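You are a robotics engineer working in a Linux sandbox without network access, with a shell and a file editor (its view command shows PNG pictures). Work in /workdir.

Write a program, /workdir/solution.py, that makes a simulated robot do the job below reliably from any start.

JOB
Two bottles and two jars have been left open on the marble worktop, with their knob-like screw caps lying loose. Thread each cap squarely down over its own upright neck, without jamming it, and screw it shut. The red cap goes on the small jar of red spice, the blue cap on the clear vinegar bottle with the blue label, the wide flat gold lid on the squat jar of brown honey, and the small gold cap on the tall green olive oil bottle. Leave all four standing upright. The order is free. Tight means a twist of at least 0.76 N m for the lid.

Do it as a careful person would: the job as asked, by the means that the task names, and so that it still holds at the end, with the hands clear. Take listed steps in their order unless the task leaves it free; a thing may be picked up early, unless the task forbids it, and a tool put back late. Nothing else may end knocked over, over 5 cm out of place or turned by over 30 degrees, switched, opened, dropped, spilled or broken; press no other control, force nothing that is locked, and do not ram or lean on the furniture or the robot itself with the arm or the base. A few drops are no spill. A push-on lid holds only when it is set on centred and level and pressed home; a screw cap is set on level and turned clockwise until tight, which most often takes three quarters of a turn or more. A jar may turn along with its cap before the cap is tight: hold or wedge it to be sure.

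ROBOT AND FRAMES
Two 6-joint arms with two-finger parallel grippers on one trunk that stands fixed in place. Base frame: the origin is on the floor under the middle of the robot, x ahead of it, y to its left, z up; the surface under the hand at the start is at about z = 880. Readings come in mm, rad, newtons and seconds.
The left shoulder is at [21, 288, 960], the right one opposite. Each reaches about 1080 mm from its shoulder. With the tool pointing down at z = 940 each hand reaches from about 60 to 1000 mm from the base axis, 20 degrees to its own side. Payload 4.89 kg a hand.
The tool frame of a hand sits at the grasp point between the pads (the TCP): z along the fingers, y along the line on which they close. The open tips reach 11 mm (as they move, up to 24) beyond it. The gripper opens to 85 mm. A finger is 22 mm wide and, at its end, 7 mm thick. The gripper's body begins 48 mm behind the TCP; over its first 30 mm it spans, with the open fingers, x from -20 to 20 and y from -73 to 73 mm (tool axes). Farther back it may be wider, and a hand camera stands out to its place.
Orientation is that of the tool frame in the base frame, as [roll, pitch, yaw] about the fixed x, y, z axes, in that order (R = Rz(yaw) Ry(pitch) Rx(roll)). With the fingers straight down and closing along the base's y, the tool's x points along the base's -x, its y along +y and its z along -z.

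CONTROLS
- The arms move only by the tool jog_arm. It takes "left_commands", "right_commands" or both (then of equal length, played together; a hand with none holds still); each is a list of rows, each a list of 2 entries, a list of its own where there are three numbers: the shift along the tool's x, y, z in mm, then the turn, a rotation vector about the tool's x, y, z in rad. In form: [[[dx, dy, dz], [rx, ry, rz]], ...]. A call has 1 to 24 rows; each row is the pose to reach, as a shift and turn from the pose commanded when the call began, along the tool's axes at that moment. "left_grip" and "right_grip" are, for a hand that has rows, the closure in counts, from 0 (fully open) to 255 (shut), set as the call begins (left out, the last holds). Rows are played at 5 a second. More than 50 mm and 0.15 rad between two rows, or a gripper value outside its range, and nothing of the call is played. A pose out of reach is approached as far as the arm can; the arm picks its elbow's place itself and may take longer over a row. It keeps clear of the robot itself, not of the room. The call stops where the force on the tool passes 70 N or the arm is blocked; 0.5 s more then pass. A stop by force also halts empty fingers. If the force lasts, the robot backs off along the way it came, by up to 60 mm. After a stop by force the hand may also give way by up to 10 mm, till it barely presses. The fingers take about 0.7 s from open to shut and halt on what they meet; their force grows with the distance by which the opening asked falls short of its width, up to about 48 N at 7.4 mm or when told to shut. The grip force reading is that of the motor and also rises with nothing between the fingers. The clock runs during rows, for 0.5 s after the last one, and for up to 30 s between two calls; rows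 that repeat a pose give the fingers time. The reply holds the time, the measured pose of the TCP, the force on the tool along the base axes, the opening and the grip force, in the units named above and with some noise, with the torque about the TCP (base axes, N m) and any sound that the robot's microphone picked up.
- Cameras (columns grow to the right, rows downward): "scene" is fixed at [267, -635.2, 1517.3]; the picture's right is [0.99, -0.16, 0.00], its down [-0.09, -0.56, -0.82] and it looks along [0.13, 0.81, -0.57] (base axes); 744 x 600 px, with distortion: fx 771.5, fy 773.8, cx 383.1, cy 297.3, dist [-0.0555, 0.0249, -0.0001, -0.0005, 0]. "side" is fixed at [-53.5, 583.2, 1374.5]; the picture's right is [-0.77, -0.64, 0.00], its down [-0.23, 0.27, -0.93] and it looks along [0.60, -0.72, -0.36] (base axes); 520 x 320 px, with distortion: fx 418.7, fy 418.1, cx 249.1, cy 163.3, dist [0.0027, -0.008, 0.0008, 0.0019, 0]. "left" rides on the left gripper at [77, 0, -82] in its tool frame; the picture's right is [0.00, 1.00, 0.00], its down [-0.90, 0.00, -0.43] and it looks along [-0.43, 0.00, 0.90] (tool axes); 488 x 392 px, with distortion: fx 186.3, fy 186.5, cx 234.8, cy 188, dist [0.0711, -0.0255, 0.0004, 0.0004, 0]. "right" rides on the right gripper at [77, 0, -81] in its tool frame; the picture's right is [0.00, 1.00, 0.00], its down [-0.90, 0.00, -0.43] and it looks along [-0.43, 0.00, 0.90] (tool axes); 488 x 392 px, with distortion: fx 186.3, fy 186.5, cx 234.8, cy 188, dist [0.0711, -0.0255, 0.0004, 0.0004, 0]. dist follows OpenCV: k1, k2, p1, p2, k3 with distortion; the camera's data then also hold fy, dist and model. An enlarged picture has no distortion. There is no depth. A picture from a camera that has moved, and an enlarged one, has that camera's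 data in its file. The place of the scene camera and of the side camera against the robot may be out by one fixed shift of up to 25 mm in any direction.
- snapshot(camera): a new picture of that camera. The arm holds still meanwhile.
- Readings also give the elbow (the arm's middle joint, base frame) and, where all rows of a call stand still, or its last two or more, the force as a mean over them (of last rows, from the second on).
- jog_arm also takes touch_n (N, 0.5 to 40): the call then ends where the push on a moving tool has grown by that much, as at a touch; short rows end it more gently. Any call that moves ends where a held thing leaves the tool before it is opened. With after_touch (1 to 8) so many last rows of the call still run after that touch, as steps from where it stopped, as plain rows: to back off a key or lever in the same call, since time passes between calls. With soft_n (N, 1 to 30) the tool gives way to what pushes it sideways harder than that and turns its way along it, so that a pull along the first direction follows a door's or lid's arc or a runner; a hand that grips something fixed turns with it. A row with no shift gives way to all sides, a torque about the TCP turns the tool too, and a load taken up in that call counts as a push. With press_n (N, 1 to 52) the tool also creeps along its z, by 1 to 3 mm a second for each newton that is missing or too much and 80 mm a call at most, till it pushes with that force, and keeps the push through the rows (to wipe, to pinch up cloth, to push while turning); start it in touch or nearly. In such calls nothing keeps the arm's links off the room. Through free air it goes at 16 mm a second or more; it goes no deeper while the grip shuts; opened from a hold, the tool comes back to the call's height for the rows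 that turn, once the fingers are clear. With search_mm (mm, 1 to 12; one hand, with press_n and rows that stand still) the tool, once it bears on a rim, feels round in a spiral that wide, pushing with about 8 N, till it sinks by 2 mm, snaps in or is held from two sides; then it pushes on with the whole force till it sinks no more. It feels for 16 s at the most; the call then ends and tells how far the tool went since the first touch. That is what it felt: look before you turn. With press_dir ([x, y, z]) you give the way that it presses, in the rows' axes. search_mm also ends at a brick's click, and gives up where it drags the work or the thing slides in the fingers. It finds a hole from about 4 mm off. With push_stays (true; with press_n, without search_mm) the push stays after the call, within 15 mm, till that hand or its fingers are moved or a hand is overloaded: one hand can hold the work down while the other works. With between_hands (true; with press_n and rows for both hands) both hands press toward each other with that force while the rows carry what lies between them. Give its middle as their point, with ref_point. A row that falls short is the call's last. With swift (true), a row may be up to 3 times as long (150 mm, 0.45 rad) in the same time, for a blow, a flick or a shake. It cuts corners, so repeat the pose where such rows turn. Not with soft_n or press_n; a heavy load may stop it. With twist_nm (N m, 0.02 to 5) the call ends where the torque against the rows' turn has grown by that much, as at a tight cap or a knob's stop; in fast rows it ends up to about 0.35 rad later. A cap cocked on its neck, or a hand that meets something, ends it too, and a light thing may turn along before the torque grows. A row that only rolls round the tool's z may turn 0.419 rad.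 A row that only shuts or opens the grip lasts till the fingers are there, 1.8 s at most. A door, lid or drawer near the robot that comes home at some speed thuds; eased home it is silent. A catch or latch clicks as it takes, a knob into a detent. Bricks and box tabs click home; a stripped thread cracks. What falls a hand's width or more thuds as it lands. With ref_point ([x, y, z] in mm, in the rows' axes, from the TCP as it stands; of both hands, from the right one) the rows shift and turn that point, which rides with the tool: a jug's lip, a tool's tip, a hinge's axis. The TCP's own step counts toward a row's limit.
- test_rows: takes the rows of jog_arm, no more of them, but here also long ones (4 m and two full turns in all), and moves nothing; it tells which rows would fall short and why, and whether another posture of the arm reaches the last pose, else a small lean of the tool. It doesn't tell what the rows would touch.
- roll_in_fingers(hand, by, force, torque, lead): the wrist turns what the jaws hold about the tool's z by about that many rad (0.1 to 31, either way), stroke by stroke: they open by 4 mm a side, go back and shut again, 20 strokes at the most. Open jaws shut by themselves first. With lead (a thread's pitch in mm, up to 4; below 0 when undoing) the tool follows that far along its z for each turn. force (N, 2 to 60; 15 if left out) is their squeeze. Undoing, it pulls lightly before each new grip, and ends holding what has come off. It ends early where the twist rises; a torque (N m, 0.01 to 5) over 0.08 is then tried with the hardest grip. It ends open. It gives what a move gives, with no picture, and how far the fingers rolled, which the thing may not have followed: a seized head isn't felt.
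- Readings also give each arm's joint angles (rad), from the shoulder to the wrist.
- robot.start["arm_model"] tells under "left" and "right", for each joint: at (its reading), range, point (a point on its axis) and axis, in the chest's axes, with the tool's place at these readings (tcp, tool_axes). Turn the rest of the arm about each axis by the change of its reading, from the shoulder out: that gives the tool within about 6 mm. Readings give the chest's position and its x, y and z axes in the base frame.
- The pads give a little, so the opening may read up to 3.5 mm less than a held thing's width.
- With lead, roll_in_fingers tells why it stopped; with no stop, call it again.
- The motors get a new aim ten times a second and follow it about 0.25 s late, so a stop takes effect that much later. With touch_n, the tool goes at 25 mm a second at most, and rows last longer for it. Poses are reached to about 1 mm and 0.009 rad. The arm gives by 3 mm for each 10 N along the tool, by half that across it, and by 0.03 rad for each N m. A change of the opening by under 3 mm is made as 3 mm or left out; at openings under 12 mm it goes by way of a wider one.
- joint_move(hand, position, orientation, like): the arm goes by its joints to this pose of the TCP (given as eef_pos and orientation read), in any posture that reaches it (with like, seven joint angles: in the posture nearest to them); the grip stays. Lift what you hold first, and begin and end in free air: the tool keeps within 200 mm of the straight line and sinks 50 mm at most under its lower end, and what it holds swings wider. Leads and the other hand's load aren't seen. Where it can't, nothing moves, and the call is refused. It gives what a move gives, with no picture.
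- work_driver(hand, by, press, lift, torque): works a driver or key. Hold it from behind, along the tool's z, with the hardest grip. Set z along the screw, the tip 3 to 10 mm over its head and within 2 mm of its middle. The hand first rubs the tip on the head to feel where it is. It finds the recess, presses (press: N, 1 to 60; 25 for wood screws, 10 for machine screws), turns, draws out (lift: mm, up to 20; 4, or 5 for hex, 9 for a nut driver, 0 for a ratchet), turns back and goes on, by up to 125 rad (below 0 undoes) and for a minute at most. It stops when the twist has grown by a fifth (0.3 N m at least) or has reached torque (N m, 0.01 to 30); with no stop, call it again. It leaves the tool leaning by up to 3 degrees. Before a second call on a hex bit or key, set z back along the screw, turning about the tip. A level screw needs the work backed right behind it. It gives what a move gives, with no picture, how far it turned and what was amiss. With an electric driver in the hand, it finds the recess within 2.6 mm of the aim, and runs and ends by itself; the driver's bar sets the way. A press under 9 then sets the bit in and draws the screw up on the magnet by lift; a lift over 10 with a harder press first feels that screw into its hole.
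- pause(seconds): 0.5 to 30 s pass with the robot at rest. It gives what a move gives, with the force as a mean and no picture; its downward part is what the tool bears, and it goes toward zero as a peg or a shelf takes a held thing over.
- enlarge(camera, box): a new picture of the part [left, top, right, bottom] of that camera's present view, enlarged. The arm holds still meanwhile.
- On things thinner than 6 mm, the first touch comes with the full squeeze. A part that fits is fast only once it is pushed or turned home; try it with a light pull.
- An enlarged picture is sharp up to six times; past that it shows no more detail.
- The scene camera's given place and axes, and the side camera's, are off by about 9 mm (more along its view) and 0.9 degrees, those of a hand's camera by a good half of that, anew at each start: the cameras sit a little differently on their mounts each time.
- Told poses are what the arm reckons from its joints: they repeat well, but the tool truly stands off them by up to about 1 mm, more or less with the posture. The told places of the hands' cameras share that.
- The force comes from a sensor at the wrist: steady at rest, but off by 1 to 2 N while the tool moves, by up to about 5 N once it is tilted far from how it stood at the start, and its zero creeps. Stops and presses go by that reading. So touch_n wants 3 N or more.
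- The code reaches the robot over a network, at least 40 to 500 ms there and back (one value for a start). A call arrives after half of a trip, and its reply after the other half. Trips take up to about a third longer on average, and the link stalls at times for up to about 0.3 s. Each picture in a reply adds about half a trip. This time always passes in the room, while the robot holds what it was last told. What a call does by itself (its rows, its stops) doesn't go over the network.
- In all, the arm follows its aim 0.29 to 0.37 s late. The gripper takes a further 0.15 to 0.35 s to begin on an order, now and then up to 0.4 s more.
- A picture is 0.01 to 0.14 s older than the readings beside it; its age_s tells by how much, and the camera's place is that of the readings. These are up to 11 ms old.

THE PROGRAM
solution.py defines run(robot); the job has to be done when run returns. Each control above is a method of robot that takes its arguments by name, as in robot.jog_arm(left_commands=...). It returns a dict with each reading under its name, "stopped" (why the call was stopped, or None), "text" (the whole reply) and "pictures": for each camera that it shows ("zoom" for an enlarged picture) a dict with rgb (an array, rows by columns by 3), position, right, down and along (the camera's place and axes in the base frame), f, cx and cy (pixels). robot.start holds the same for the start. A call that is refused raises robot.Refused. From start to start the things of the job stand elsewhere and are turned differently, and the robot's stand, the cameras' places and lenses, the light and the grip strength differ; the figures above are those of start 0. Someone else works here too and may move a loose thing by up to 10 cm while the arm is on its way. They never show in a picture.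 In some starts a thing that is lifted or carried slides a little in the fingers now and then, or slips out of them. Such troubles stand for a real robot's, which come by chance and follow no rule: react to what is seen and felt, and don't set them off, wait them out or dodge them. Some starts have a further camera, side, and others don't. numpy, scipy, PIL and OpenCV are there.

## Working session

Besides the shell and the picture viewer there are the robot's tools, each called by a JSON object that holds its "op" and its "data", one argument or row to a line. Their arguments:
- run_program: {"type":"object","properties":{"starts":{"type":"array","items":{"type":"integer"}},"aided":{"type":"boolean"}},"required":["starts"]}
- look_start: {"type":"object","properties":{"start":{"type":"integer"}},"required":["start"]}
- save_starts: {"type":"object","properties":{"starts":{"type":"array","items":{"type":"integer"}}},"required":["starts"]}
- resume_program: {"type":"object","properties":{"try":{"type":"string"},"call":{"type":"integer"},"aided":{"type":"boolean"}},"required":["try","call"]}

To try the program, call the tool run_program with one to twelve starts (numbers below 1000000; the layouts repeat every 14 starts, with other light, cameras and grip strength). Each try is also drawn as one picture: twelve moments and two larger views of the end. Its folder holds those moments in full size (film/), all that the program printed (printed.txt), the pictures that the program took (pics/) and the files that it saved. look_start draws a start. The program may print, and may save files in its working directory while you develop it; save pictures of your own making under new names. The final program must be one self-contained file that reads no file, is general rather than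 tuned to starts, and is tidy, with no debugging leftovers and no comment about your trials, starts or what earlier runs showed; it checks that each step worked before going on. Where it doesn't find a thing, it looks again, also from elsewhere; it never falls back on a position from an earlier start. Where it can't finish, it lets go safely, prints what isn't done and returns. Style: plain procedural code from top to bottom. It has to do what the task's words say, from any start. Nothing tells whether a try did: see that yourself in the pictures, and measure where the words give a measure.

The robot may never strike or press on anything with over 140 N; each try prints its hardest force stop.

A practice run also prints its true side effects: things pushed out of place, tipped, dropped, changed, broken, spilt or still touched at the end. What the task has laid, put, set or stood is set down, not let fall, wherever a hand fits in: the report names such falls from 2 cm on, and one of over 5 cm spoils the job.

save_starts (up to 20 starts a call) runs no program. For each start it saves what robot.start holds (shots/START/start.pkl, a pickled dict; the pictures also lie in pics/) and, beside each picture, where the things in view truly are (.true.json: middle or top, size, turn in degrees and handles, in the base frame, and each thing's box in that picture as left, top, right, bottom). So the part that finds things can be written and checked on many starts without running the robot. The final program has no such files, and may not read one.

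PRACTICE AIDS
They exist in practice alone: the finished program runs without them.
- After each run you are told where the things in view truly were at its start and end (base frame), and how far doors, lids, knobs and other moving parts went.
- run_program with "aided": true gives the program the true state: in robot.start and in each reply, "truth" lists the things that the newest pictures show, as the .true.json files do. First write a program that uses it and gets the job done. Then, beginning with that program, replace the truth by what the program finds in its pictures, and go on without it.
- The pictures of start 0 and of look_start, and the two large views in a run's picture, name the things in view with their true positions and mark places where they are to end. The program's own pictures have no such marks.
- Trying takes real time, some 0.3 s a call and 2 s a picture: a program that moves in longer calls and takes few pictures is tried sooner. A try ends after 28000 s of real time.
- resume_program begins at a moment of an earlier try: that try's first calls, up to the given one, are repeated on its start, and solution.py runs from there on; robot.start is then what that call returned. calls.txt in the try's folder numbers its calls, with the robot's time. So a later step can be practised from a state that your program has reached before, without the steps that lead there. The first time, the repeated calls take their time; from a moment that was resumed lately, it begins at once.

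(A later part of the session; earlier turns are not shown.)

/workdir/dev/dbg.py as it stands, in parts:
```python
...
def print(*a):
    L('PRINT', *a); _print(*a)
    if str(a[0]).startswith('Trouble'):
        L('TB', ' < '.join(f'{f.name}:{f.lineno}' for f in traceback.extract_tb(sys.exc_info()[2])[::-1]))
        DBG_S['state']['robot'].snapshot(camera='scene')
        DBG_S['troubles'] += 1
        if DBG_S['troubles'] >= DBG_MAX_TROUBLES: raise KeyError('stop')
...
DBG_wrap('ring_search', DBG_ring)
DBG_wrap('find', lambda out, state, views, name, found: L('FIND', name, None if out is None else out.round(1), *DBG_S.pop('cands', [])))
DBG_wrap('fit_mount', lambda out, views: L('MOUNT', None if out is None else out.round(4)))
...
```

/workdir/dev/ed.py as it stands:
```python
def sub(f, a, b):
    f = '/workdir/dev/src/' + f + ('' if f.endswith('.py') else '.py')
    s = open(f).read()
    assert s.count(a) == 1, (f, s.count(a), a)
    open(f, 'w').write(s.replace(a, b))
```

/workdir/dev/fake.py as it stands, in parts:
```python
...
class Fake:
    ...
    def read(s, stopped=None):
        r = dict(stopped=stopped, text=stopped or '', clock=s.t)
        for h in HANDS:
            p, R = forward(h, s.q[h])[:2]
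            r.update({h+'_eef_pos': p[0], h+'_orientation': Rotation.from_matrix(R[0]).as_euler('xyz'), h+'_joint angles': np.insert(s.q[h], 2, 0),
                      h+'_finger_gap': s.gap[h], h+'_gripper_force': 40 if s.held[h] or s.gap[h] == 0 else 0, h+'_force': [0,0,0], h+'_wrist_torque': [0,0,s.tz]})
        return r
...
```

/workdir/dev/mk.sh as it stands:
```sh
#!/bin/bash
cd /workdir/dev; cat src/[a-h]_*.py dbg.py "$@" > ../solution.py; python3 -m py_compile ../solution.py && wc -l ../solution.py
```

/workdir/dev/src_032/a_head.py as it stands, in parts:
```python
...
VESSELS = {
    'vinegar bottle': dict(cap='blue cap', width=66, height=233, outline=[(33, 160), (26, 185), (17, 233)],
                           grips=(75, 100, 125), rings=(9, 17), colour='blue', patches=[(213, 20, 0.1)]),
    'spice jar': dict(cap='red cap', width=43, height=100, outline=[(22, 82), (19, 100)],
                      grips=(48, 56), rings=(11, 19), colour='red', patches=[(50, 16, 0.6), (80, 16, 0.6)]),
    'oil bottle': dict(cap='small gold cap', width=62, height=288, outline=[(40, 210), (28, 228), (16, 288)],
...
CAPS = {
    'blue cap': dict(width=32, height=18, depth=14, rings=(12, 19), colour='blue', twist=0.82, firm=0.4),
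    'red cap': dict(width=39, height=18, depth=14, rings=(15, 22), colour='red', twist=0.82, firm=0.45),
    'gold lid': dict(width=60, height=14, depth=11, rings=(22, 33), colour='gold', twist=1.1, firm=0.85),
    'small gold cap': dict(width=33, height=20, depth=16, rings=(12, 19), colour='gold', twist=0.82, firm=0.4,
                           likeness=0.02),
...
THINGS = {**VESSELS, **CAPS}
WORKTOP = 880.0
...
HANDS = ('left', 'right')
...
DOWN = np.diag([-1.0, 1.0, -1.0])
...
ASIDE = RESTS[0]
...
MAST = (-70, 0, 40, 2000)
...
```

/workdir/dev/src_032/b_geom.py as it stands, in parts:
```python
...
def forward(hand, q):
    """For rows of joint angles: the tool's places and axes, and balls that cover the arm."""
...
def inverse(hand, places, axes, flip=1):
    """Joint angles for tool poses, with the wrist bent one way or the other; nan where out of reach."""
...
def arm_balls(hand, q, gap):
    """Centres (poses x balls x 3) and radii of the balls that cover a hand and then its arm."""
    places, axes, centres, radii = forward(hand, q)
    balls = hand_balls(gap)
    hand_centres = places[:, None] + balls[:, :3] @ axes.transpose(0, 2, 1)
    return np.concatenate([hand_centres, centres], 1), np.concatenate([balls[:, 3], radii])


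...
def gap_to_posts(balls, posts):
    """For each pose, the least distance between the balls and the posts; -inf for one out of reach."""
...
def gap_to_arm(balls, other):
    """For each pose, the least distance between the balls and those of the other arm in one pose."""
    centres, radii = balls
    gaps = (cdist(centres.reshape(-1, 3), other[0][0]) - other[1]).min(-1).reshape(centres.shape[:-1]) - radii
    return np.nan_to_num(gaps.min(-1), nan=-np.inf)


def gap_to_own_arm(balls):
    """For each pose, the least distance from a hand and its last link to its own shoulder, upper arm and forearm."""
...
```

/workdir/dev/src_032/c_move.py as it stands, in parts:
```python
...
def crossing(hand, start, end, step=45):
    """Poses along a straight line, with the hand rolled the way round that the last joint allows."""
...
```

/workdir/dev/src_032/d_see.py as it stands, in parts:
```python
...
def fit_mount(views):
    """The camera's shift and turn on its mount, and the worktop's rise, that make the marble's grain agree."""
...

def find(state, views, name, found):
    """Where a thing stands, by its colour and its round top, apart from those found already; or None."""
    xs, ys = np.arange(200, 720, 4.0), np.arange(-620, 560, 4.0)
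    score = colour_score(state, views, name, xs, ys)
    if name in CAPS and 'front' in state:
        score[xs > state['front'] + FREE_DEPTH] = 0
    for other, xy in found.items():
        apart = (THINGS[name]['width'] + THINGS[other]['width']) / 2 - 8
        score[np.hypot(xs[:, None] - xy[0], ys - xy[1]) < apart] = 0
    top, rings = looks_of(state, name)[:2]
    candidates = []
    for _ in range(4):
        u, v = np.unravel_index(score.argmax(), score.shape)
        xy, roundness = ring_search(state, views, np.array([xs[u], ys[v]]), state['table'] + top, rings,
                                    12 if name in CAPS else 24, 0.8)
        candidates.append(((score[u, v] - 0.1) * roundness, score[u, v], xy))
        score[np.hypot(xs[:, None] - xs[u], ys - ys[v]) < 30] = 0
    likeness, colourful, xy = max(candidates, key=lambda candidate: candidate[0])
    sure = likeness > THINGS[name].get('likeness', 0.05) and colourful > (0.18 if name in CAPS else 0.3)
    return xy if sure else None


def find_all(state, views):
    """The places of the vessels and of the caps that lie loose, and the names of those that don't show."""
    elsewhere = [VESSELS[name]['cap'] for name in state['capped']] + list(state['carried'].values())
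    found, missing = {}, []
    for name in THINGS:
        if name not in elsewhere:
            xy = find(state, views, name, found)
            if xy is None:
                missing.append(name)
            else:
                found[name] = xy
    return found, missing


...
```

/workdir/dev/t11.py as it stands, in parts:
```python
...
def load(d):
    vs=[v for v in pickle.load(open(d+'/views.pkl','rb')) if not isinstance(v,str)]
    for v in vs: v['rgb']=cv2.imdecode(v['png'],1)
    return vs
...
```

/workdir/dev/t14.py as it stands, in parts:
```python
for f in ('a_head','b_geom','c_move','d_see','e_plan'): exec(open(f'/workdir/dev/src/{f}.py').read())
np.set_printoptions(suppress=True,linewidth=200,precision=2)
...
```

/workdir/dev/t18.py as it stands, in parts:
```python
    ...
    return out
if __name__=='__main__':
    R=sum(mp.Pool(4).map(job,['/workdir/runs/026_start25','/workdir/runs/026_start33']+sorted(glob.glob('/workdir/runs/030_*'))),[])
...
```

View /workdir/dev/m_slip47.png

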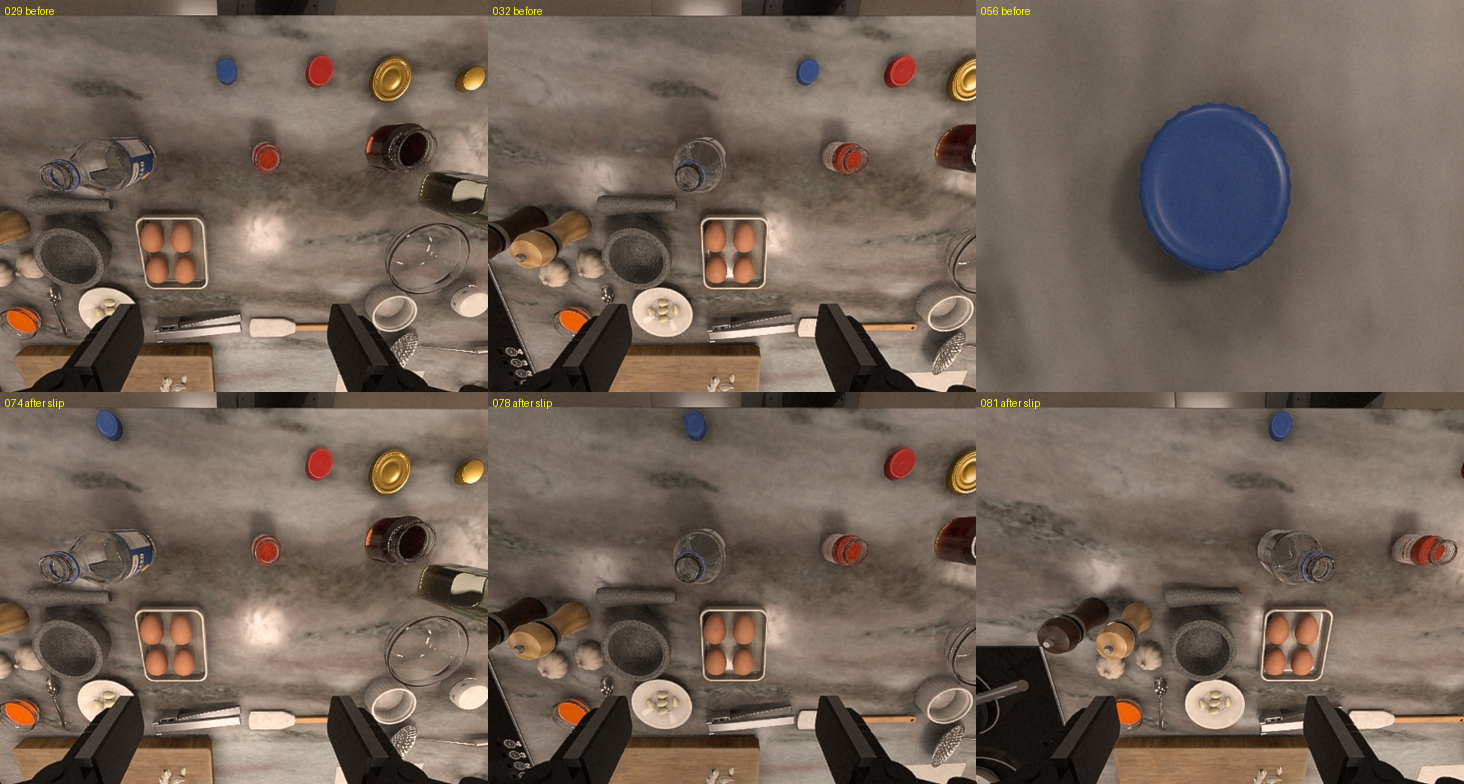

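{"op": "run_program", "data": {
  "starts": [1003,2007,3008,4011,5012,6014,7007,8016,9017,10020]
}}

```text
start 1003: the program ran to its end; ended at 966 s after 496 calls; force stops 0; side effects: none; picture: runs/035_start1003/film.png
truly, at the start (base frame, mm): spice jar middle [437.0, -4.0, 930.0], turned -49.0 degrees; honey jar middle [504.0, 150.0, 928.0], turned 84.0 degrees; bottle of white vinegar middle [471.0, -332.0, 996.0], turned -178.0 degrees; olive oil bottle middle [470.0, 273.0, 1024.0], turned 108.0 degrees; lid middle [380.0, 220.0, 890.0], turned 90.0 degrees; lid middle [380.0, 100.0, 887.0], turned 90.0 degrees; lid middle [370.0, -10.0, 889.0], turned 90.0 degrees
truly, at the end (base frame, mm): spice jar middle [437.0, -5.0, 930.0], turned -66.0 degrees; honey jar middle [502.0, 151.0, 928.0], turned 73.0 degrees; bottle of white vinegar middle [472.0, -332.0, 996.0], turned -180.0 degrees; olive oil bottle middle [470.0, 274.0, 1024.0], turned 108.0 degrees; lid middle [472.0, -332.0, 1107.0], turned 142.0 degrees; lid middle [470.0, 274.0, 1161.0], turned -178.0 degrees; salt mill top middle [610.0, -560.0, 1009.0], turned to 0.0 degrees (shut 0.0, open 360.0); pepper mill top middle [600.0, -640.0, 1009.0], turned to 0.0 degrees (shut 0.0, open 360.0)
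truly, parts that move: dial turns from 0 (shut) to 355 (open) degrees: 0 at the start, 0 to 0 on the way, 0 at the end; salt mill top turns from 0 (shut) to 360 (open) degrees: 0 at the start, 0 to 0 on the way, 0 at the end; pepper mill top turns from 0 (shut) to 360 (open) degrees: 0 at the start, 0 to 0 on the way, 0 at the end
The blue cap is tight on the vinegar bottle.
The red cap is tight on the spice jar.
The small gold cap is tight on the oil bottle.
The gold lid is tight on the honey jar.

start 2007: the program ran to its end; ended at 884 s after 488 calls; force stops 0; side effects: none; picture: runs/035_start2007/film.png
truly, at the start (base frame, mm): spice jar middle [438.0, -89.0, 930.0], turned -4.0 degrees; honey jar middle [425.0, 116.0, 928.0], turned -168.0 degrees; bottle of white vinegar middle [442.0, -307.0, 996.0], turned 134.0 degrees; olive oil bottle middle [494.0, 224.0, 1024.0], turned 94.0 degrees; lid middle [330.0, 100.0, 887.0], turned 90.0 degrees; lid middle [330.0, 220.0, 890.0], turned 90.0 degrees; lid middle [320.0, -10.0, 889.0], turned 90.0 degrees; lid middle [320.0, -150.0, 889.0], turned 90.0 degrees; glass scraps bowl middle [610.0, 205.0, 913.0], turned 90.0 degrees
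truly, at the end (base frame, mm): spice jar middle [438.0, -90.0, 930.0], turned -6.0 degrees; honey jar middle [422.0, 118.0, 928.0], turned -176.0 degrees; bottle of white vinegar middle [440.0, -308.0, 996.0], turned 132.0 degrees; olive oil bottle middle [493.0, 224.0, 1024.0], turned 94.0 degrees; lid middle [440.0, -308.0, 1107.0], turned 142.0 degrees; salt mill top middle [560.0, -560.0, 1009.0], turned to 0.0 degrees (shut 0.0, open 360.0); pepper mill top middle [550.0, -640.0, 1009.0], turned to 0.0 degrees (shut 0.0, open 360.0); lid middle [493.0, 224.0, 1161.0], turned -175.0 degrees; salt mill middle [560.0, -560.0, 934.0], turned 90.0 degrees; pepper mill middle [550.0, -640.0, 934.0], turned 90.0 degrees
truly, parts that move: dial turns from 0 (shut) to 355 (open) degrees: 0 at the start, 0 to 0 on the way, 0 at the end; garlic press lever turns from 0 (shut) to 140 (open) degrees: -0 at the start, -0 to -0 on the way, -0 at the end; salt mill top turns from 0 (shut) to 360 (open) degrees: 0 at the start, 0 to 0 on the way, 0 at the end; pepper mill top turns from 0 (shut) to 360 (open) degrees: 0 at the start, 0 to 0 on the way, 0 at the end; kitchen scale tare button slides from 0 (shut) to 2 (open) mm: -0 at the start, -0 to -0 on the way, -0 at the end
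The blue cap is tight on the vinegar bottle.
The red cap is tight on the spice jar.
The small gold cap is tight on the oil bottle.
The gold lid is tight on the honey jar.

start 3008: the program ran to its end; ended at 873 s after 477 calls; force stops 0; side effects: none; picture: runs/035_start3008/film.png
truly, at the start (base frame, mm): spice jar middle [397.0, -49.0, 930.0], turned -150.0 degrees; honey jar middle [479.0, 134.0, 928.0], turned -102.0 degrees; bottle of white vinegar middle [500.0, -59.0, 996.0], turned -126.0 degrees; olive oil bottle middle [434.0, 267.0, 1024.0], turned 168.0 degrees; lid middle [330.0, 220.0, 890.0], turned 90.0 degrees; lid middle [320.0, -10.0, 889.0], turned 90.0 degrees; lid middle [320.0, -150.0, 889.0], turned 90.0 degrees; lid middle [330.0, 100.0, 887.0], turned 90.0 degrees; glass scraps bowl middle [610.0, 205.0, 913.0], turned 90.0 degrees
truly, at the end (base frame, mm): spice jar middle [397.0, -50.0, 930.0], turned -156.0 degrees; honey jar middle [477.0, 134.0, 928.0], turned -107.0 degrees; bottle of white vinegar middle [500.0, -59.0, 996.0], turned -128.0 degrees; olive oil bottle middle [433.0, 265.0, 1024.0], turned 168.0 degrees; lid middle [433.0, 265.0, 1161.0], turned -163.0 degrees; salt mill top middle [560.0, -560.0, 1009.0], turned to 0.0 degrees (shut 0.0, open 360.0); pepper mill top middle [550.0, -640.0, 1009.0], turned to 0.0 degrees (shut 0.0, open 360.0); salt mill middle [560.0, -560.0, 934.0], turned 90.0 degrees; pepper mill middle [550.0, -640.0, 934.0], turned 90.0 degrees
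truly, parts that move: dial turns from 0 (shut) to 355 (open) degrees: 0 at the start, 0 to 0 on the way, 0 at the end; garlic press lever turns from 0 (shut) to 140 (open) degrees: -0 at the start, -0 to -0 on the way, -0 at the end; salt mill top turns from 0 (shut) to 360 (open) degrees: 0 at the start, 0 to 0 on the way, 0 at the end; pepper mill top turns from 0 (shut) to 360 (open) degrees: 0 at the start, 0 to 0 on the way, 0 at the end
The blue cap is tight on the vinegar bottle.
The red cap is tight on the spice jar.
The small gold cap is tight on the oil bottle.
The gold lid is tight on the honey jar.

start 4011: the program ran to its end; ended at 924 s after 489 calls; force stops 0; side effects: none; picture: runs/035_start4011/film.png
truly, at the start (base frame, mm): spice jar middle [420.0, -23.0, 930.0], turned -122.0 degrees; honey jar middle [512.0, 136.0, 928.0], turned 77.0 degrees; bottle of white vinegar middle [478.0, -279.0, 996.0], turned -65.0 degrees; olive oil bottle middle [509.0, 303.0, 1024.0], turned 57.0 degrees; lid middle [370.0, -100.0, 889.0], turned 90.0 degrees; lid middle [370.0, 40.0, 889.0], turned 90.0 degrees; lid middle [380.0, 270.0, 890.0], turned 90.0 degrees; lid middle [380.0, 150.0, 887.0], turned 90.0 degrees
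truly, at the end (base frame, mm): spice jar middle [419.0, -24.0, 930.0], turned -123.0 degrees; honey jar middle [511.0, 137.0, 928.0], turned 73.0 degrees; bottle of white vinegar middle [478.0, -278.0, 996.0], turned -67.0 degrees; olive oil bottle middle [511.0, 304.0, 1024.0], turned 55.0 degrees; lid middle [511.0, 304.0, 1161.0], turned -173.0 degrees; lid middle [478.0, -278.0, 1107.0], turned 151.0 degrees; pepper mill top middle [600.0, -590.0, 1009.0], turned to 0.0 degrees (shut 0.0, open 360.0); salt mill top middle [610.0, -510.0, 1009.0], turned to 0.0 degrees (shut 0.0, open 360.0)
truly, parts that move: salt mill top turns from 0 (shut) to 360 (open) degrees: 0 at the start, 0 to 0 on the way, 0 at the end; dial turns from 0 (shut) to 355 (open) degrees: 0 at the start, 0 to 0 on the way, 0 at the end; pepper mill top turns from 0 (shut) to 360 (open) degrees: 0 at the start, 0 to 0 on the way, 0 at the end
The blue cap is tight on the vinegar bottle.
The red cap is tight on the spice jar.
The small gold cap is tight on the oil bottle.
The gold lid is tight on the honey jar.

start 5012: the program ran to its end; ended at 946 s after 523 calls; force stops 0; side effects: none; picture: runs/035_start5012/film.png
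truly, at the start (base frame, mm): spice jar middle [447.0, -11.0, 930.0], turned 130.0 degrees; honey jar middle [536.0, 95.0, 928.0], turned -90.0 degrees; bottle of white vinegar middle [492.0, -223.0, 996.0], turned 58.0 degrees; olive oil bottle middle [522.0, 183.0, 1024.0], turned -110.0 degrees; lid middle [370.0, -100.0, 889.0], turned 90.0 degrees; lid middle [370.0, 40.0, 889.0], turned 90.0 degrees
truly, at the end (base frame, mm): spice jar middle [446.0, -11.0, 930.0], turned 124.0 degrees; honey jar middle [534.0, 94.0, 928.0], turned -92.0 degrees; bottle of white vinegar middle [490.0, -224.0, 996.0], turned 56.0 degrees; olive oil bottle middle [509.0, 222.0, 1024.0], turned -111.0 degrees; lid middle [509.0, 222.0, 1161.0], turned 177.0 degrees; pepper mill top middle [600.0, -590.0, 1009.0], turned to 0.0 degrees (shut 0.0, open 360.0); salt mill top middle [610.0, -510.0, 1009.0], turned to 0.0 degrees (shut 0.0, open 360.0); lid middle [490.0, -224.0, 1107.0], turned 158.0 degrees
truly, parts that move: salt mill top turns from 0 (shut) to 360 (open) degrees: 0 at the start, 0 to 0 on the way, 0 at the end; dial turns from 0 (shut) to 355 (open) degrees: 0 at the start, 0 to 0 on the way, 0 at the end; pepper mill top turns from 0 (shut) to 360 (open) degrees: 0 at the start, 0 to 0 on the way, 0 at the end; garlic press lever turns from 0 (shut) to 140 (open) degrees: -0 at the start, -0 to -0 on the way, -0 at the end
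The blue cap is tight on the vinegar bottle.
The red cap is tight on the spice jar.
The small gold cap is tight on the oil bottle.
The gold lid is tight on the honey jar.

start 6014: the program ran to its end; ended at 887 s after 493 calls; force stops 0; side effects: none; picture: runs/035_start6014/film.png
truly, at the start (base frame, mm): spice jar middle [417.0, -205.0, 930.0], turned -116.0 degrees; honey jar middle [437.0, -57.0, 928.0], turned 104.0 degrees; bottle of white vinegar middle [416.0, -394.0, 996.0], turned 152.0 degrees; olive oil bottle middle [481.0, 121.0, 1024.0], turned 143.0 degrees; lid middle [330.0, 50.0, 887.0], turned 90.0 degrees; lid middle [330.0, 170.0, 890.0], turned 90.0 degrees; lid middle [320.0, -60.0, 889.0], turned 90.0 degrees; glass scraps bowl middle [610.0, 155.0, 913.0], turned 90.0 degrees
truly, at the end (base frame, mm): spice jar middle [418.0, -206.0, 930.0], turned -118.0 degrees; honey jar middle [437.0, -56.0, 928.0], turned 102.0 degrees; bottle of white vinegar middle [416.0, -395.0, 996.0], turned 151.0 degrees; olive oil bottle middle [479.0, 122.0, 1024.0], turned 143.0 degrees; lid middle [416.0, -395.0, 1107.0], turned 144.0 degrees; salt mill top middle [560.0, -610.0, 1009.0], turned to 0.0 degrees (shut 0.0, open 360.0); pepper mill top middle [550.0, -690.0, 1009.0], turned to 0.0 degrees (shut 0.0, open 360.0); salt mill middle [560.0, -610.0, 934.0], turned 90.0 degrees
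truly, parts that move: dial turns from 0 (shut) to 355 (open) degrees: 0 at the start, 0 to 0 on the way, 0 at the end; garlic press lever turns from 0 (shut) to 140 (open) degrees: -0 at the start, -0 to -0 on the way, -0 at the end; salt mill top turns from 0 (shut) to 360 (open) degrees: 0 at the start, 0 to 0 on the way, 0 at the end; pepper mill top turns from 0 (shut) to 360 (open) degrees: 0 at the start, 0 to 0 on the way, 0 at the end
The blue cap is tight on the vinegar bottle.
The red cap is tight on the spice jar.
The small gold cap is tight on the oil bottle.
The gold lid is tight on the honey jar.

start 7007: the program ran to its end; ended at 916 s after 480 calls; force stops 0; side effects: none; picture: runs/035_start7007/film.png
truly, at the start (base frame, mm): spice jar middle [420.0, -23.0, 930.0], turned -122.0 degrees; honey jar middle [512.0, 136.0, 928.0], turned 77.0 degrees; bottle of white vinegar middle [478.0, -279.0, 996.0], turned -65.0 degrees; olive oil bottle middle [509.0, 303.0, 1024.0], turned 57.0 degrees; lid middle [370.0, -100.0, 889.0], turned 90.0 degrees; lid middle [370.0, 40.0, 889.0], turned 90.0 degrees
truly, at the end (base frame, mm): spice jar middle [420.0, -24.0, 930.0], turned -123.0 degrees; honey jar middle [511.0, 135.0, 928.0], turned 74.0 degrees; bottle of white vinegar middle [476.0, -279.0, 996.0], turned -67.0 degrees; olive oil bottle middle [510.0, 303.0, 1024.0], turned 56.0 degrees; lid middle [510.0, 303.0, 1161.0], turned -175.0 degrees; lid middle [476.0, -279.0, 1107.0], turned 150.0 degrees; pepper mill top middle [600.0, -590.0, 1009.0], turned to 0.0 degrees (shut 0.0, open 360.0); salt mill top middle [610.0, -510.0, 1009.0], turned to 0.0 degrees (shut 0.0, open 360.0)
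truly, parts that move: salt mill top turns from 0 (shut) to 360 (open) degrees: 0 at the start, 0 to 0 on the way, 0 at the end; dial turns from 0 (shut) to 355 (open) degrees: 0 at the start, 0 to 0 on the way, 0 at the end; pepper mill top turns from 0 (shut) to 360 (open) degrees: 0 at the start, 0 to 0 on the way, 0 at the end
The blue cap is tight on the vinegar bottle.
The red cap is tight on the spice jar.
The small gold cap is tight on the oil bottle.
The gold lid is tight on the honey jar.

start 8016: the program ran to its end; ended at 865 s after 479 calls; force stops 0; side effects: none; picture: runs/035_start8016/film.png
truly, at the start (base frame, mm): spice jar middle [417.0, -205.0, 930.0], turned -116.0 degrees; honey jar middle [437.0, -57.0, 928.0], turned 104.0 degrees; bottle of white vinegar middle [416.0, -394.0, 996.0], turned 152.0 degrees; olive oil bottle middle [481.0, 121.0, 1024.0], turned 143.0 degrees; lid middle [330.0, 50.0, 887.0], turned 90.0 degrees; lid middle [320.0, -60.0, 889.0], turned 90.0 degrees; lid middle [330.0, 170.0, 890.0], turned 90.0 degrees; glass scraps bowl middle [610.0, 155.0, 913.0], turned 90.0 degrees
truly, at the end (base frame, mm): spice jar middle [417.0, -206.0, 930.0], turned -118.0 degrees; honey jar middle [437.0, -55.0, 928.0], turned 102.0 degrees; bottle of white vinegar middle [418.0, -393.0, 996.0], turned 151.0 degrees; olive oil bottle middle [479.0, 123.0, 1024.0], turned 143.0 degrees; lid middle [418.0, -393.0, 1107.0], turned 144.0 degrees; salt mill top middle [560.0, -610.0, 1009.0], turned to 0.0 degrees (shut 0.0, open 360.0); pepper mill top middle [550.0, -690.0, 1009.0], turned to 0.0 degrees (shut 0.0, open 360.0); salt mill middle [560.0, -610.0, 934.0], turned 90.0 degrees
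truly, parts that move: dial turns from 0 (shut) to 355 (open) degrees: 0 at the start, 0 to 0 on the way, 0 at the end; garlic press lever turns from 0 (shut) to 140 (open) degrees: -0 at the start, -0 to -0 on the way, -0 at the end; salt mill top turns from 0 (shut) to 360 (open) degrees: 0 at the start, 0 to 0 on the way, 0 at the end; pepper mill top turns from 0 (shut) to 360 (open) degrees: 0 at the start, 0 to 0 on the way, 0 at the end
The blue cap is tight on the vinegar bottle.
The red cap is tight on the spice jar.
The small gold cap is tight on the oil bottle.
The gold lid is tight on the honey jar.

start 9017: the program ran to its end; ended at 1088 s after 555 calls; force stops 0; side effects: none; picture: runs/035_start9017/film.png
truly, at the start (base frame, mm): spice jar middle [459.0, -149.0, 930.0], turned 146.0 degrees; honey jar middle [511.0, -24.0, 928.0], turned 99.0 degrees; bottle of white vinegar middle [521.0, -358.0, 996.0], turned -21.0 degrees; olive oil bottle middle [529.0, 199.0, 1024.0], turned -112.0 degrees; lid middle [380.0, 50.0, 887.0], turned 90.0 degrees; lid middle [380.0, 170.0, 890.0], turned 90.0 degrees; lid middle [370.0, -200.0, 889.0], turned 90.0 degrees; lid middle [370.0, -60.0, 889.0], turned 90.0 degrees; egg middle [630.0, -291.0, 904.0], turned 77.0 degrees
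truly, at the end (base frame, mm): spice jar middle [459.0, -148.0, 930.0], turned 144.0 degrees; honey jar middle [510.0, -24.0, 928.0], turned 102.0 degrees; bottle of white vinegar middle [520.0, -357.0, 996.0], turned -25.0 degrees; olive oil bottle middle [529.0, 199.0, 1024.0], turned -112.0 degrees; lid middle [520.0, -357.0, 1107.0], turned 151.0 degrees; salt mill top middle [610.0, -610.0, 1009.0], turned to 0.0 degrees (shut 0.0, open 360.0); lid middle [529.0, 199.0, 1161.0], turned -167.0 degrees; pepper mill top middle [600.0, -690.0, 1009.0], turned to 0.0 degrees (shut 0.0, open 360.0)
truly, parts that move: dial turns from 0 (shut) to 355 (open) degrees: 0 at the start, 0 to 0 on the way, 0 at the end; salt mill top turns from 0 (shut) to 360 (open) degrees: 0 at the start, 0 to 0 on the way, 0 at the end; pepper mill top turns from 0 (shut) to 360 (open) degrees: 0 at the start, 0 to 0 on the way, 0 at the end; garlic press lever turns from 0 (shut) to 140 (open) degrees: -0 at the start, -0 to -0 on the way, -0 at the end
Trouble: the oil bottle is no longer where it was seen
Trouble: the oil bottle is no longer where it was seen
The blue cap is tight on the vinegar bottle.
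The red cap is tight on the spice jar.
The small gold cap is tight on the oil bottle.
The gold lid is tight on the honey jar.

start 10020: the program ran to its end; ended at 1226 s after 533 calls; force stops 0; side effects: none; picture: runs/035_start10020/film.png
truly, at the start (base frame, mm): spice jar middle [375.0, -76.0, 930.0], turned 163.0 degrees; honey jar middle [469.0, 72.0, 928.0], turned 107.0 degrees; bottle of white vinegar middle [404.0, -204.0, 996.0], turned 110.0 degrees; olive oil bottle middle [457.0, 187.0, 1024.0], turned -175.0 degrees; lid middle [320.0, -150.0, 889.0], turned 90.0 degrees; egg middle [580.0, -241.0, 904.0], turned 77.0 degrees; egg middle [579.0, -296.0, 904.0], turned 77.0 degrees; egg middle [646.0, -242.0, 904.0], turned 80.0 degrees; egg dish middle [615.0, -260.0, 894.0], turned 90.0 degrees; egg middle [646.0, -295.0, 904.0], turned 78.0 degrees; lid middle [320.0, -10.0, 889.0], turned 90.0 degrees; lid middle [330.0, 220.0, 890.0], turned 90.0 degrees
truly, at the end (base frame, mm): spice jar middle [375.0, -78.0, 930.0], turned 154.0 degrees; honey jar middle [467.0, 73.0, 928.0], turned 93.0 degrees; bottle of white vinegar middle [405.0, -206.0, 996.0], turned 104.0 degrees; olive oil bottle middle [442.0, 226.0, 1024.0], turned -176.0 degrees; lid middle [442.0, 226.0, 1161.0], turned -174.0 degrees; salt mill top middle [560.0, -560.0, 1009.0], turned to 0.0 degrees (shut 0.0, open 360.0); pepper mill top middle [550.0, -640.0, 1009.0], turned to 0.0 degrees (shut 0.0, open 360.0); lid middle [405.0, -206.0, 1107.0], turned 156.0 degrees; salt mill middle [560.0, -560.0, 934.0], turned 90.0 degrees; pepper mill middle [550.0, -640.0, 934.0], turned 90.0 degrees
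truly, parts that move: dial turns from 0 (shut) to 355 (open) degrees: 0 at the start, 0 to 0 on the way, 0 at the end; garlic press lever turns from 0 (shut) to 140 (open) degrees: -0 at the start, -0 to -0 on the way, -0 at the end; salt mill top turns from 0 (shut) to 360 (open) degrees: 0 at the start, 0 to 0 on the way, 0 at the end; pepper mill top turns from 0 (shut) to 360 (open) degrees: 0 at the start, 0 to 0 on the way, 0 at the end
The blue cap is tight on the vinegar bottle.
The red cap is tight on the spice jar.
The small gold cap is tight on the oil bottle.
The gold lid is tight on the honey jar.
```

```bash
cd /workdir; awk '{print $4}' runs/035_start9017/calls.txt | uniq -c | awk '{printf "%s%s ", $1, substr($2,1,2)}' | cut -c1-900; echo
python3 - <<'E'
import glob,json
from PIL import Image, ImageDraw
import numpy as np
fs=sorted(glob.glob('runs/035_start9017/pics/*_zoom.json'),key=lambda f:int(f.split('/')[-1].split('_')[0]))
sel=[]
for f in fs:
    j=json.load(open(f))
    if j['f']>500 and abs(j['position'][0]-529)<25 and abs(j['position'][1]-199)<25:
        sel.append(f); print(f[-13:],np.round(j['position'],1),round(j['f']),np.round(j['right'],2))
n=4; S=Image.new('RGB',(400*n,321*((len(sel)+n-1)//n)))
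for i,f in enumerate(sel):
    im=Image.open(f[:-4]+'png').convert('RGB').resize((400,321)); ImageDraw.Draw(im).text((5,5),f[-13:-10],fill=(255,0,0)); S.paste(im,(400*(i%n),321*(i//n)))
S.save('dev/m_9017.png')
E
```

```text
1jo 2en 1jo 2en 1jo 2en 1jo 2en 1jo 2en 1jo 2en 1jo 2en 2jo 2en 1jo 2en 1jo 2en 2jo 1en 1jo 1en 1jo 1en 2jo 1en 1jo 1en 1jo 1en 1jo 1en 5jo 1en 13jo 2en 1jo 2en 1jo 2en 2jo 6jo 5jo 1en 8jo 1en 38jo 6jo 2jo 2en 1jo 2en 1jo 2en 2jo 1en 6jo 1en 23jo 2en 1jo 2en 1jo 2en 2jo 6jo 5jo 1en 5jo 1en 32jo 6jo 1jo 2en 1jo 2en 1jo 2en 2jo 1en 9jo 1en 16jo 2en 1jo 2en 1jo 2en 1jo 2en 1jo 2en 1jo 2en 2jo 4jo 5jo 1en 4jo 4jo 1jo 2en 1jo 2en 1jo 2en 1jo 2en 1jo 2en 1jo 2en 2jo 1en 5jo 1en 13jo 2en 1jo 2en 1jo 2en 2jo 5jo 5jo 1en 5jo 1en 41jo 5jo 1jo 2en 1jo 2en 1jo 2en 2jo 4jo 6jo 1en 5jo 4jo 1jo 2en 1jo 2en 1jo 2en 2jo 4jo 5jo 1en 10jo 1en 39jo 4jo 1jo 2en 1jo 2en 1jo 2en 2jo 

040_zoom.json [ 523.8  196.7 1329.4] 752 [ 0.71 -0.7  -0.  ]
042_zoom.json [ 534.8  199.8 1329.8] 752 [ 0.26  0.97 -0.  ]
046_zoom.json [ 527.2  203.4 1329.1] 752 [-0.86 -0.5   0.  ]
314_zoom.json [ 531.9  197.  1328.9] 752 [ 0.82  0.58 -0.  ]
543_zoom.json [ 532.8  195.4 1336.5] 752 [ 0.87  0.5  -0.  ]
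554_zoom.json [ 534.7  196.9 1336.4] 752 [ 0.87  0.5  -0.  ]
```

View /workdir/dev/m_9017.png

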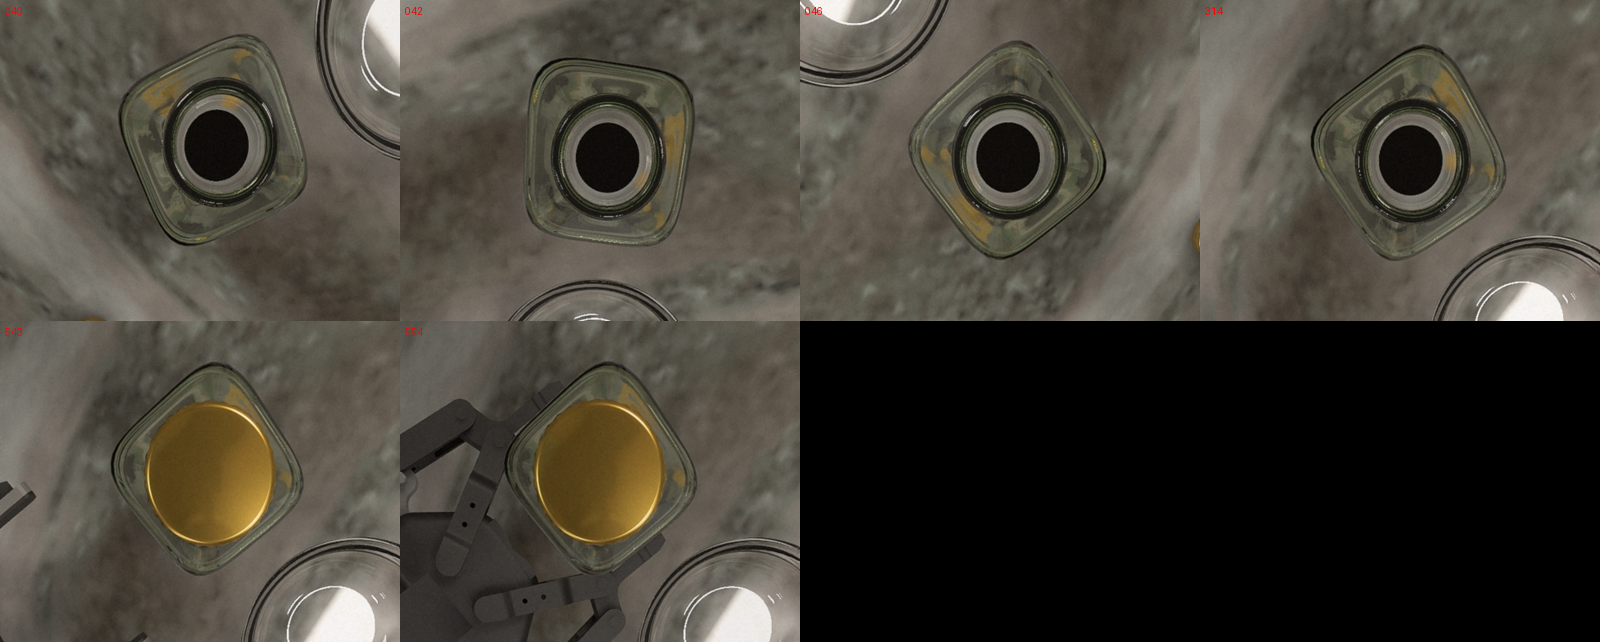

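```bash
cd /workdir/dev; cat > t19.py <<'E'
"""replay surveys of a clean run from its saved pictures"""
import glob,json,sys,pickle,os
for f in ('a_head','b_geom','c_move','d_see'): exec(open(f'/workdir/dev/src/{f}.py').read())
from PIL import Image
np.set_printoptions(suppress=True,linewidth=200,precision=2)
def views_of(d):
    out=[]
    for f in sorted(glob.glob(d+'/pics/*_zoom.json'),key=lambda f:int(f.split('/')[-1].split('_')[0])):
        j=json.load(open(f)); v={k:np.array(j[k],float) if isinstance(j[k],list) else j[k] for k in ('position','right','down','along','f','cx','cy')}
        v['rgb']=np.array(Image.open(f[:-4]+'png').convert('RGB')); v['n']=int(f.split('/')[-1].split('_')[0])
        v['axes']=Rotation.from_matrix(np.column_stack([v['right'],v['down'],v['along']])).as_matrix()
        out.append(v)
    return out
def prepared(d):
    vs=views_of(d)
    for i,v in enumerate(vs[:14]): v['hand']=HANDS[i%2]
    cache=f'/tmp/mount_{os.path.basename(d)}.pkl'
    if not os.path.exists(cache): pickle.dump({h:fit_mount([v for v in vs[:14] if v['hand']==h]) for h in HANDS},open(cache,'wb'))
    mount=pickle.load(open(cache,'rb'))
    groups=[]; g=[]; singles=[]
    for v in vs[14:]+[None]:
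        if v is not None and v['f']<320 and (not g or v['n']-g[-1]['n']<=4): v['hand']=HANDS[len(g)%2]; g.append(v); continue
        if g: groups.append(g); g=[]
        if v is not None and v['f']<320: v['hand']='left'; g=[v]
        elif v is not None: singles.append(v)
    return mount,WORKTOP+np.mean([m[6] for m in mount.values()]),groups,singles
src=open('/workdir/dev/src/d_see.py').read()
exec(src[src.index('def find(state'):src.index('def find_all')].replace("    likeness, colourful, xy = max(","    return candidates\n    likeness, colourful, xy = max(").replace('def find(','def cands('))
if __name__=='__main__':
    mount,table,groups,singles=prepared(sys.argv[1])
    print([(v['n'],v['position'][:2].round()) for v in singles if v['n']>300])
    for g in groups:
        if g[0]['n']<300: continue
        st=dict(mount=mount,table=table,capped={'vinegar bottle','spice jar','oil bottle'})
        for k in range(6,len(g)+1,6):
            print(g[0]['n'],k,[(round(l,3),round(c,2),xy.round().tolist()) for l,c,xy in [(float(a),float(b),c) for a,b,c in cands(st,g[:k],'oil bottle',{})]])
E
python3 t19.py ../runs/035_start9017
```

```text
[(304, array([386., 167.])), (314, array([532., 197.])), (362, array([496., 192.])), (392, array([374.,  54.])), (398, array([507., -19.])), (434, array([505., -18.])), (440, array([505., -18.])), (512, array([482., 182.])), (543, array([533., 195.])), (554, array([535., 197.]))]
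332 6 [(0.076, 0.52, [491.0, 196.0]), (0.061, 0.29, [391.0, 44.0]), (0.058, 0.26, [392.0, -58.0]), (0.055, 0.26, [391.0, 126.0])]
332 12 [(0.076, 0.52, [491.0, 196.0]), (0.035, 0.26, [341.0, -23.0]), (0.046, 0.25, [338.0, 161.0]), (0.041, 0.25, [339.0, -106.0])]
372 6 [(0.074, 0.51, [491.0, 196.0]), (0.061, 0.3, [391.0, 44.0]), (0.055, 0.26, [391.0, 126.0]), (0.057, 0.26, [392.0, -58.0])]
372 12 [(0.074, 0.51, [491.0, 196.0]), (0.037, 0.26, [341.0, -24.0]), (0.046, 0.25, [339.0, 161.0]), (0.042, 0.25, [338.0, -106.0])]
413 6 [(0.074, 0.52, [526.0, 199.0]), (0.067, 0.29, [454.0, 9.0]), (0.059, 0.26, [456.0, -146.0]), (0.05, 0.26, [458.0, -76.0])]
491 6 [(0.069, 0.52, [490.0, 194.0]), (0.069, 0.3, [454.0, 9.0]), (0.058, 0.26, [455.0, -146.0]), (0.06, 0.26, [453.0, 78.0])]
523 6 [(0.081, 0.52, [530.0, 199.0]), (0.069, 0.3, [454.0, 8.0]), (0.059, 0.26, [455.0, -147.0]), (0.063, 0.26, [454.0, 77.0])]
601 6 [(0.079, 0.51, [528.0, 200.0]), (0.067, 0.29, [454.0, 9.0]), (0.059, 0.26, [455.0, -147.0]), (0.049, 0.26, [456.0, -77.0])]
```

```bash
cd /workdir/dev; cat > t20.py <<'E'
exec(open('/workdir/dev/t19.py').read().split("if __name__")[0])
import multiprocessing as mp
NAMES={'spice jar':'spice jar','honey jar':'honey jar','vinegar bottle':'bottle of white vinegar','oil bottle':'olive oil bottle'}
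def truth(n):
    th={}
    for f in glob.glob(f'/workdir/shots/{n%14}/pics/*.true.json'):
        for t in json.load(open(f))['things']: th[t['name']]=t
    return {k:np.array(th[v]['centre'][:2]) for k,v in NAMES.items()}
def best(st,g,name,found): 
    l,c,xy=max(cands(st,g,name,found),key=lambda c:c[0]); return float(l),float(c),xy
def job(d):
    cv2.setNumThreads(1)
    n=int(d.split('start')[1]); T=truth(n); mount,table,groups,_=prepared(d); out=[]
    for g in groups:
        st=dict(mount=mount,table=table,capped=set(),front=T['oil bottle'][0]*0+375)
        loose={c:best(st,g[:6],c,T) for c in ('blue cap','red cap','gold lid')}
        loose['small gold cap']=best(st,g[:6],'small gold cap',{**T,**({'gold lid':loose['gold lid'][2]} if loose['gold lid'][0]>0.12 else {})})
        st['capped']={v for v in VESSELS if loose[VESSELS[v]['cap']][0]<0.12}
        for c in CAPS:
            if loose[c][0]>=0.12: out.append((c,False,loose[c][0],loose[c][1],0,n,g[0]['n'],len(g)))
        found={}
        for v in VESSELS:
            l,c,xy=best(st,g[:6],v,found); found[v]=xy
            e=np.linalg.norm(xy-T[v])
            if v=='oil bottle': e=min(e,np.linalg.norm(xy-T[v]-[-14.4,39.5]))
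            out.append((v,v in st['capped'],l,c,e,n,g[0]['n'],len(g)))
    return out
if __name__=='__main__':
    R=sum(mp.Pool(4).map(job,sorted(glob.glob('/workdir/runs/03[235]_*'))),[]); pickle.dump(R,open('/tmp/t20.pkl','wb'))
    for name in THINGS:
        for capped in (False,True):
            r=[x for x in R if x[0]==name and x[1]==capped]
            if not r: continue
            L=np.array([x[2] for x in r]); E=np.array([x[4] for x in r])
            print(name,capped,len(r),'likeness pct',np.percentile(L,[0,5,25,50]).round(2),'err pct',np.percentile(E,[50,95,100]).round(1))
            print('    wrong:',[(x[5],round(x[2],2),round(x[4])) for x in r if x[4]>7])
            print('    weak :',sorted({(x[5],round(x[2],2)) for x in r if x[2]<0.15})[:30])
E
time OMP_NUM_THREADS=1 python3 t20.py
```

```text
vinegar bottle False 30 likeness pct [0.24 0.26 0.3  0.32] err pct [1.4 3.3 3.8]
    wrong: []
    weak : []
vinegar bottle True 185 likeness pct [0.17 0.36 0.4  0.43] err pct [2.  3.4 3.6]
    wrong: []
    weak : []
spice jar False 68 likeness pct [0.38 0.4  0.43 0.45] err pct [1.2 2.6 3.2]
    wrong: []
    weak : []
spice jar True 147 likeness pct [0.53 0.56 0.59 0.6 ] err pct [1.6 3.2 4.7]
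    wrong: []
    weak : []
oil bottle False 114 likeness pct [0.16 0.18 0.21 0.25] err pct [1.6 2.9 4.9]
    wrong: []
    weak : []
oil bottle True 101 likeness pct [0.07 0.08 0.3  0.34] err pct [  2.2   4.4 203.7]
    wrong: [(9017, 0.08, 38), (9017, 0.07, 38), (9017, 0.07, 204)]
    weak : [(9017, 0.07), (9017, 0.08)]
honey jar False 165 likeness pct [0.24 0.3  0.33 0.37] err pct [1.6 3.3 4. ]
    wrong: []
    weak : []
honey jar True 50 likeness pct [0.38 0.42 0.46 0.51] err pct [1.8 3.8 3.8]
    wrong: []
    weak : []
blue cap False 30 likeness pct [0.54 0.54 0.57 0.6 ] err pct [0. 0. 0.]
    wrong: []
    weak : []
red cap False 68 likeness pct [0.56 0.62 0.66 0.67] err pct [0. 0. 0.]
    wrong: []
    weak : []
gold lid False 165 likeness pct [0.55 0.55 0.56 0.56] err pct [0. 0. 0.]
    wrong: []
    weak : []
small gold cap False 114 likeness pct [0.5  0.52 0.53 0.55] err pct [0. 0. 0.]
    wrong: []
    weak : []
real	3m33.841s
user	6m44.593s
sys	0m5.438s
```

```bash
cd /workdir/dev; python3 - <<'E'
from ed import sub
sub('d_see', '''def find(state, views, name, found):
    """Where a thing stands, by its colour and its round top, apart from those found already; or None."""
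''', '''def find(state, views, name, found, faint):
    """Where a thing stands, by its colour and its round top, apart from those found already; or None.
    It has to show clearly, unless a faint sight will do."""
''')
sub('d_see', """    sure = likeness > THINGS[name].get('likeness', 0.05) and colourful > (0.18 if name in CAPS else 0.3)
    return xy if sure else None
""", """    least = THINGS[name].get('likeness', 0.05) if faint else 0.13
    return xy if likeness > least and colourful > (0.18 if name in CAPS else 0.3) else None
""")
sub('d_see', "def find_all(state, views):", "def find_all(state, views, faint):")
sub('d_see', "xy = find(state, views, name, found)", "xy = find(state, views, name, found, faint)")
sub('f_look', "for x, shift in ((480, 0), (390, 60), (540, -50)):", "for x, shift, faint in ((480, 0, False), (570, -50, False), (390, 60, True)):")
sub('f_look', "found, missing = find_all(state, views)", "found, missing = find_all(state, views, faint)")
sub('f_look', "find_all({**state, 'capped': capped}, views)", "find_all({**state, 'capped': capped}, views, faint)")
E
sed -i "s/lambda out, state, views, name, found: L('FIND'/lambda out, state, views, name, found, faint: L('FIND'/" dbg.py
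python3 - <<'E'
for f in ('a_head','b_geom','c_move'): exec(open(f'/workdir/dev/src/{f}.py').read())
aim={h:tuple(a[0] for a in forward(h,ASIDE)[:2]) for h in HANDS}
def go(poses,label):
    global aim
    paths={h:crossing(h,aim[h],poses[h]) for h in HANDS}; n=max(map(len,paths.values()))
    paths={h:p+p[-1:]*(n-len(p)) for h,p in paths.items()}
    q={h:inverse(h,*map(np.array,zip(*paths[h]))) for h in HANDS}
    g=min(gap_to_arm(arm_balls('left',q['left'][i],85),arm_balls('right',q['right'][i],85))[0] for i in range(n))
    print(label,'nan',[int(np.isnan(q[h]).any()) for h in HANDS],'between',round(g),'own',[round(gap_to_own_arm(arm_balls(h,q[h],85)).min()) for h in HANDS],'mast',[round(gap_to_posts(arm_balls(h,q[h],85),[MAST]).min()) for h in HANDS],'elbow',[q[h][:,2].min().round(2) for h in HANDS])
    aim=poses
for x,shift in ((480,0),(570,-50),(390,60)):
    for y in (320,180,40):
        go({h:(np.array([x,y+shift-450*(h=='right'),880+410.]),DOWN) for h in HANDS},(x,y+shift))
E
./mk.sh
```

```text
(480, 320) nan [0, 0] between 301 own [74, 74] mast [154, 145] elbow [np.float64(1.3), np.float64(1.11)]
(480, 180) nan [0, 0] between 301 own [74, 74] mast [177, 178] elbow [np.float64(1.18), np.float64(1.16)]
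(480, 40) nan [0, 0] between 301 own [74, 74] mast [174, 173] elbow [np.float64(0.94), np.float64(1.29)]
(570, 270) nan [0, 0] between 301 own [74, 74] mast [180, 181] elbow [np.float64(0.99), np.float64(0.95)]
(570, 130) nan [0, 0] between 301 own [74, 74] mast [206, 208] elbow [np.float64(0.87), np.float64(1.0)]
(570, -10) nan [0, 0] between 301 own [74, 74] mast [197, 224] elbow [np.float64(0.46), np.float64(1.1)]
(390, 380) nan [0, 0] between 301 own [74, 74] mast [129, 179] elbow [np.float64(0.69), np.float64(1.16)]
(390, 240) nan [0, 0] between 301 own [74, 74] mast [140, 186] elbow [np.float64(1.4), np.float64(1.25)]
(390, 100) nan [0, 0] between 301 own [74, 74] mast [187, 139] elbow [np.float64(1.24), np.float64(1.41)]
1501 ../solution.py
```

```bash
cd /workdir/dev; python3 - <<'E'
from ed import sub
sub('f_look', "(570, -50, False)", "(560, -30, False)")
E
cat > h3.py <<'E'


H_find_all = find_all
def find_all(state, views, faint):
    found, missing = H_find_all(state, views, faint)
    L('ALL', len(views), missing, {k: v.round().tolist() for k, v in found.items()})
    if state['round'] in (0, 8) and not faint: return found, ['forced']
    return found, missing
E
./mk.sh h3.py
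```

```text
1509 ../solution.py
```

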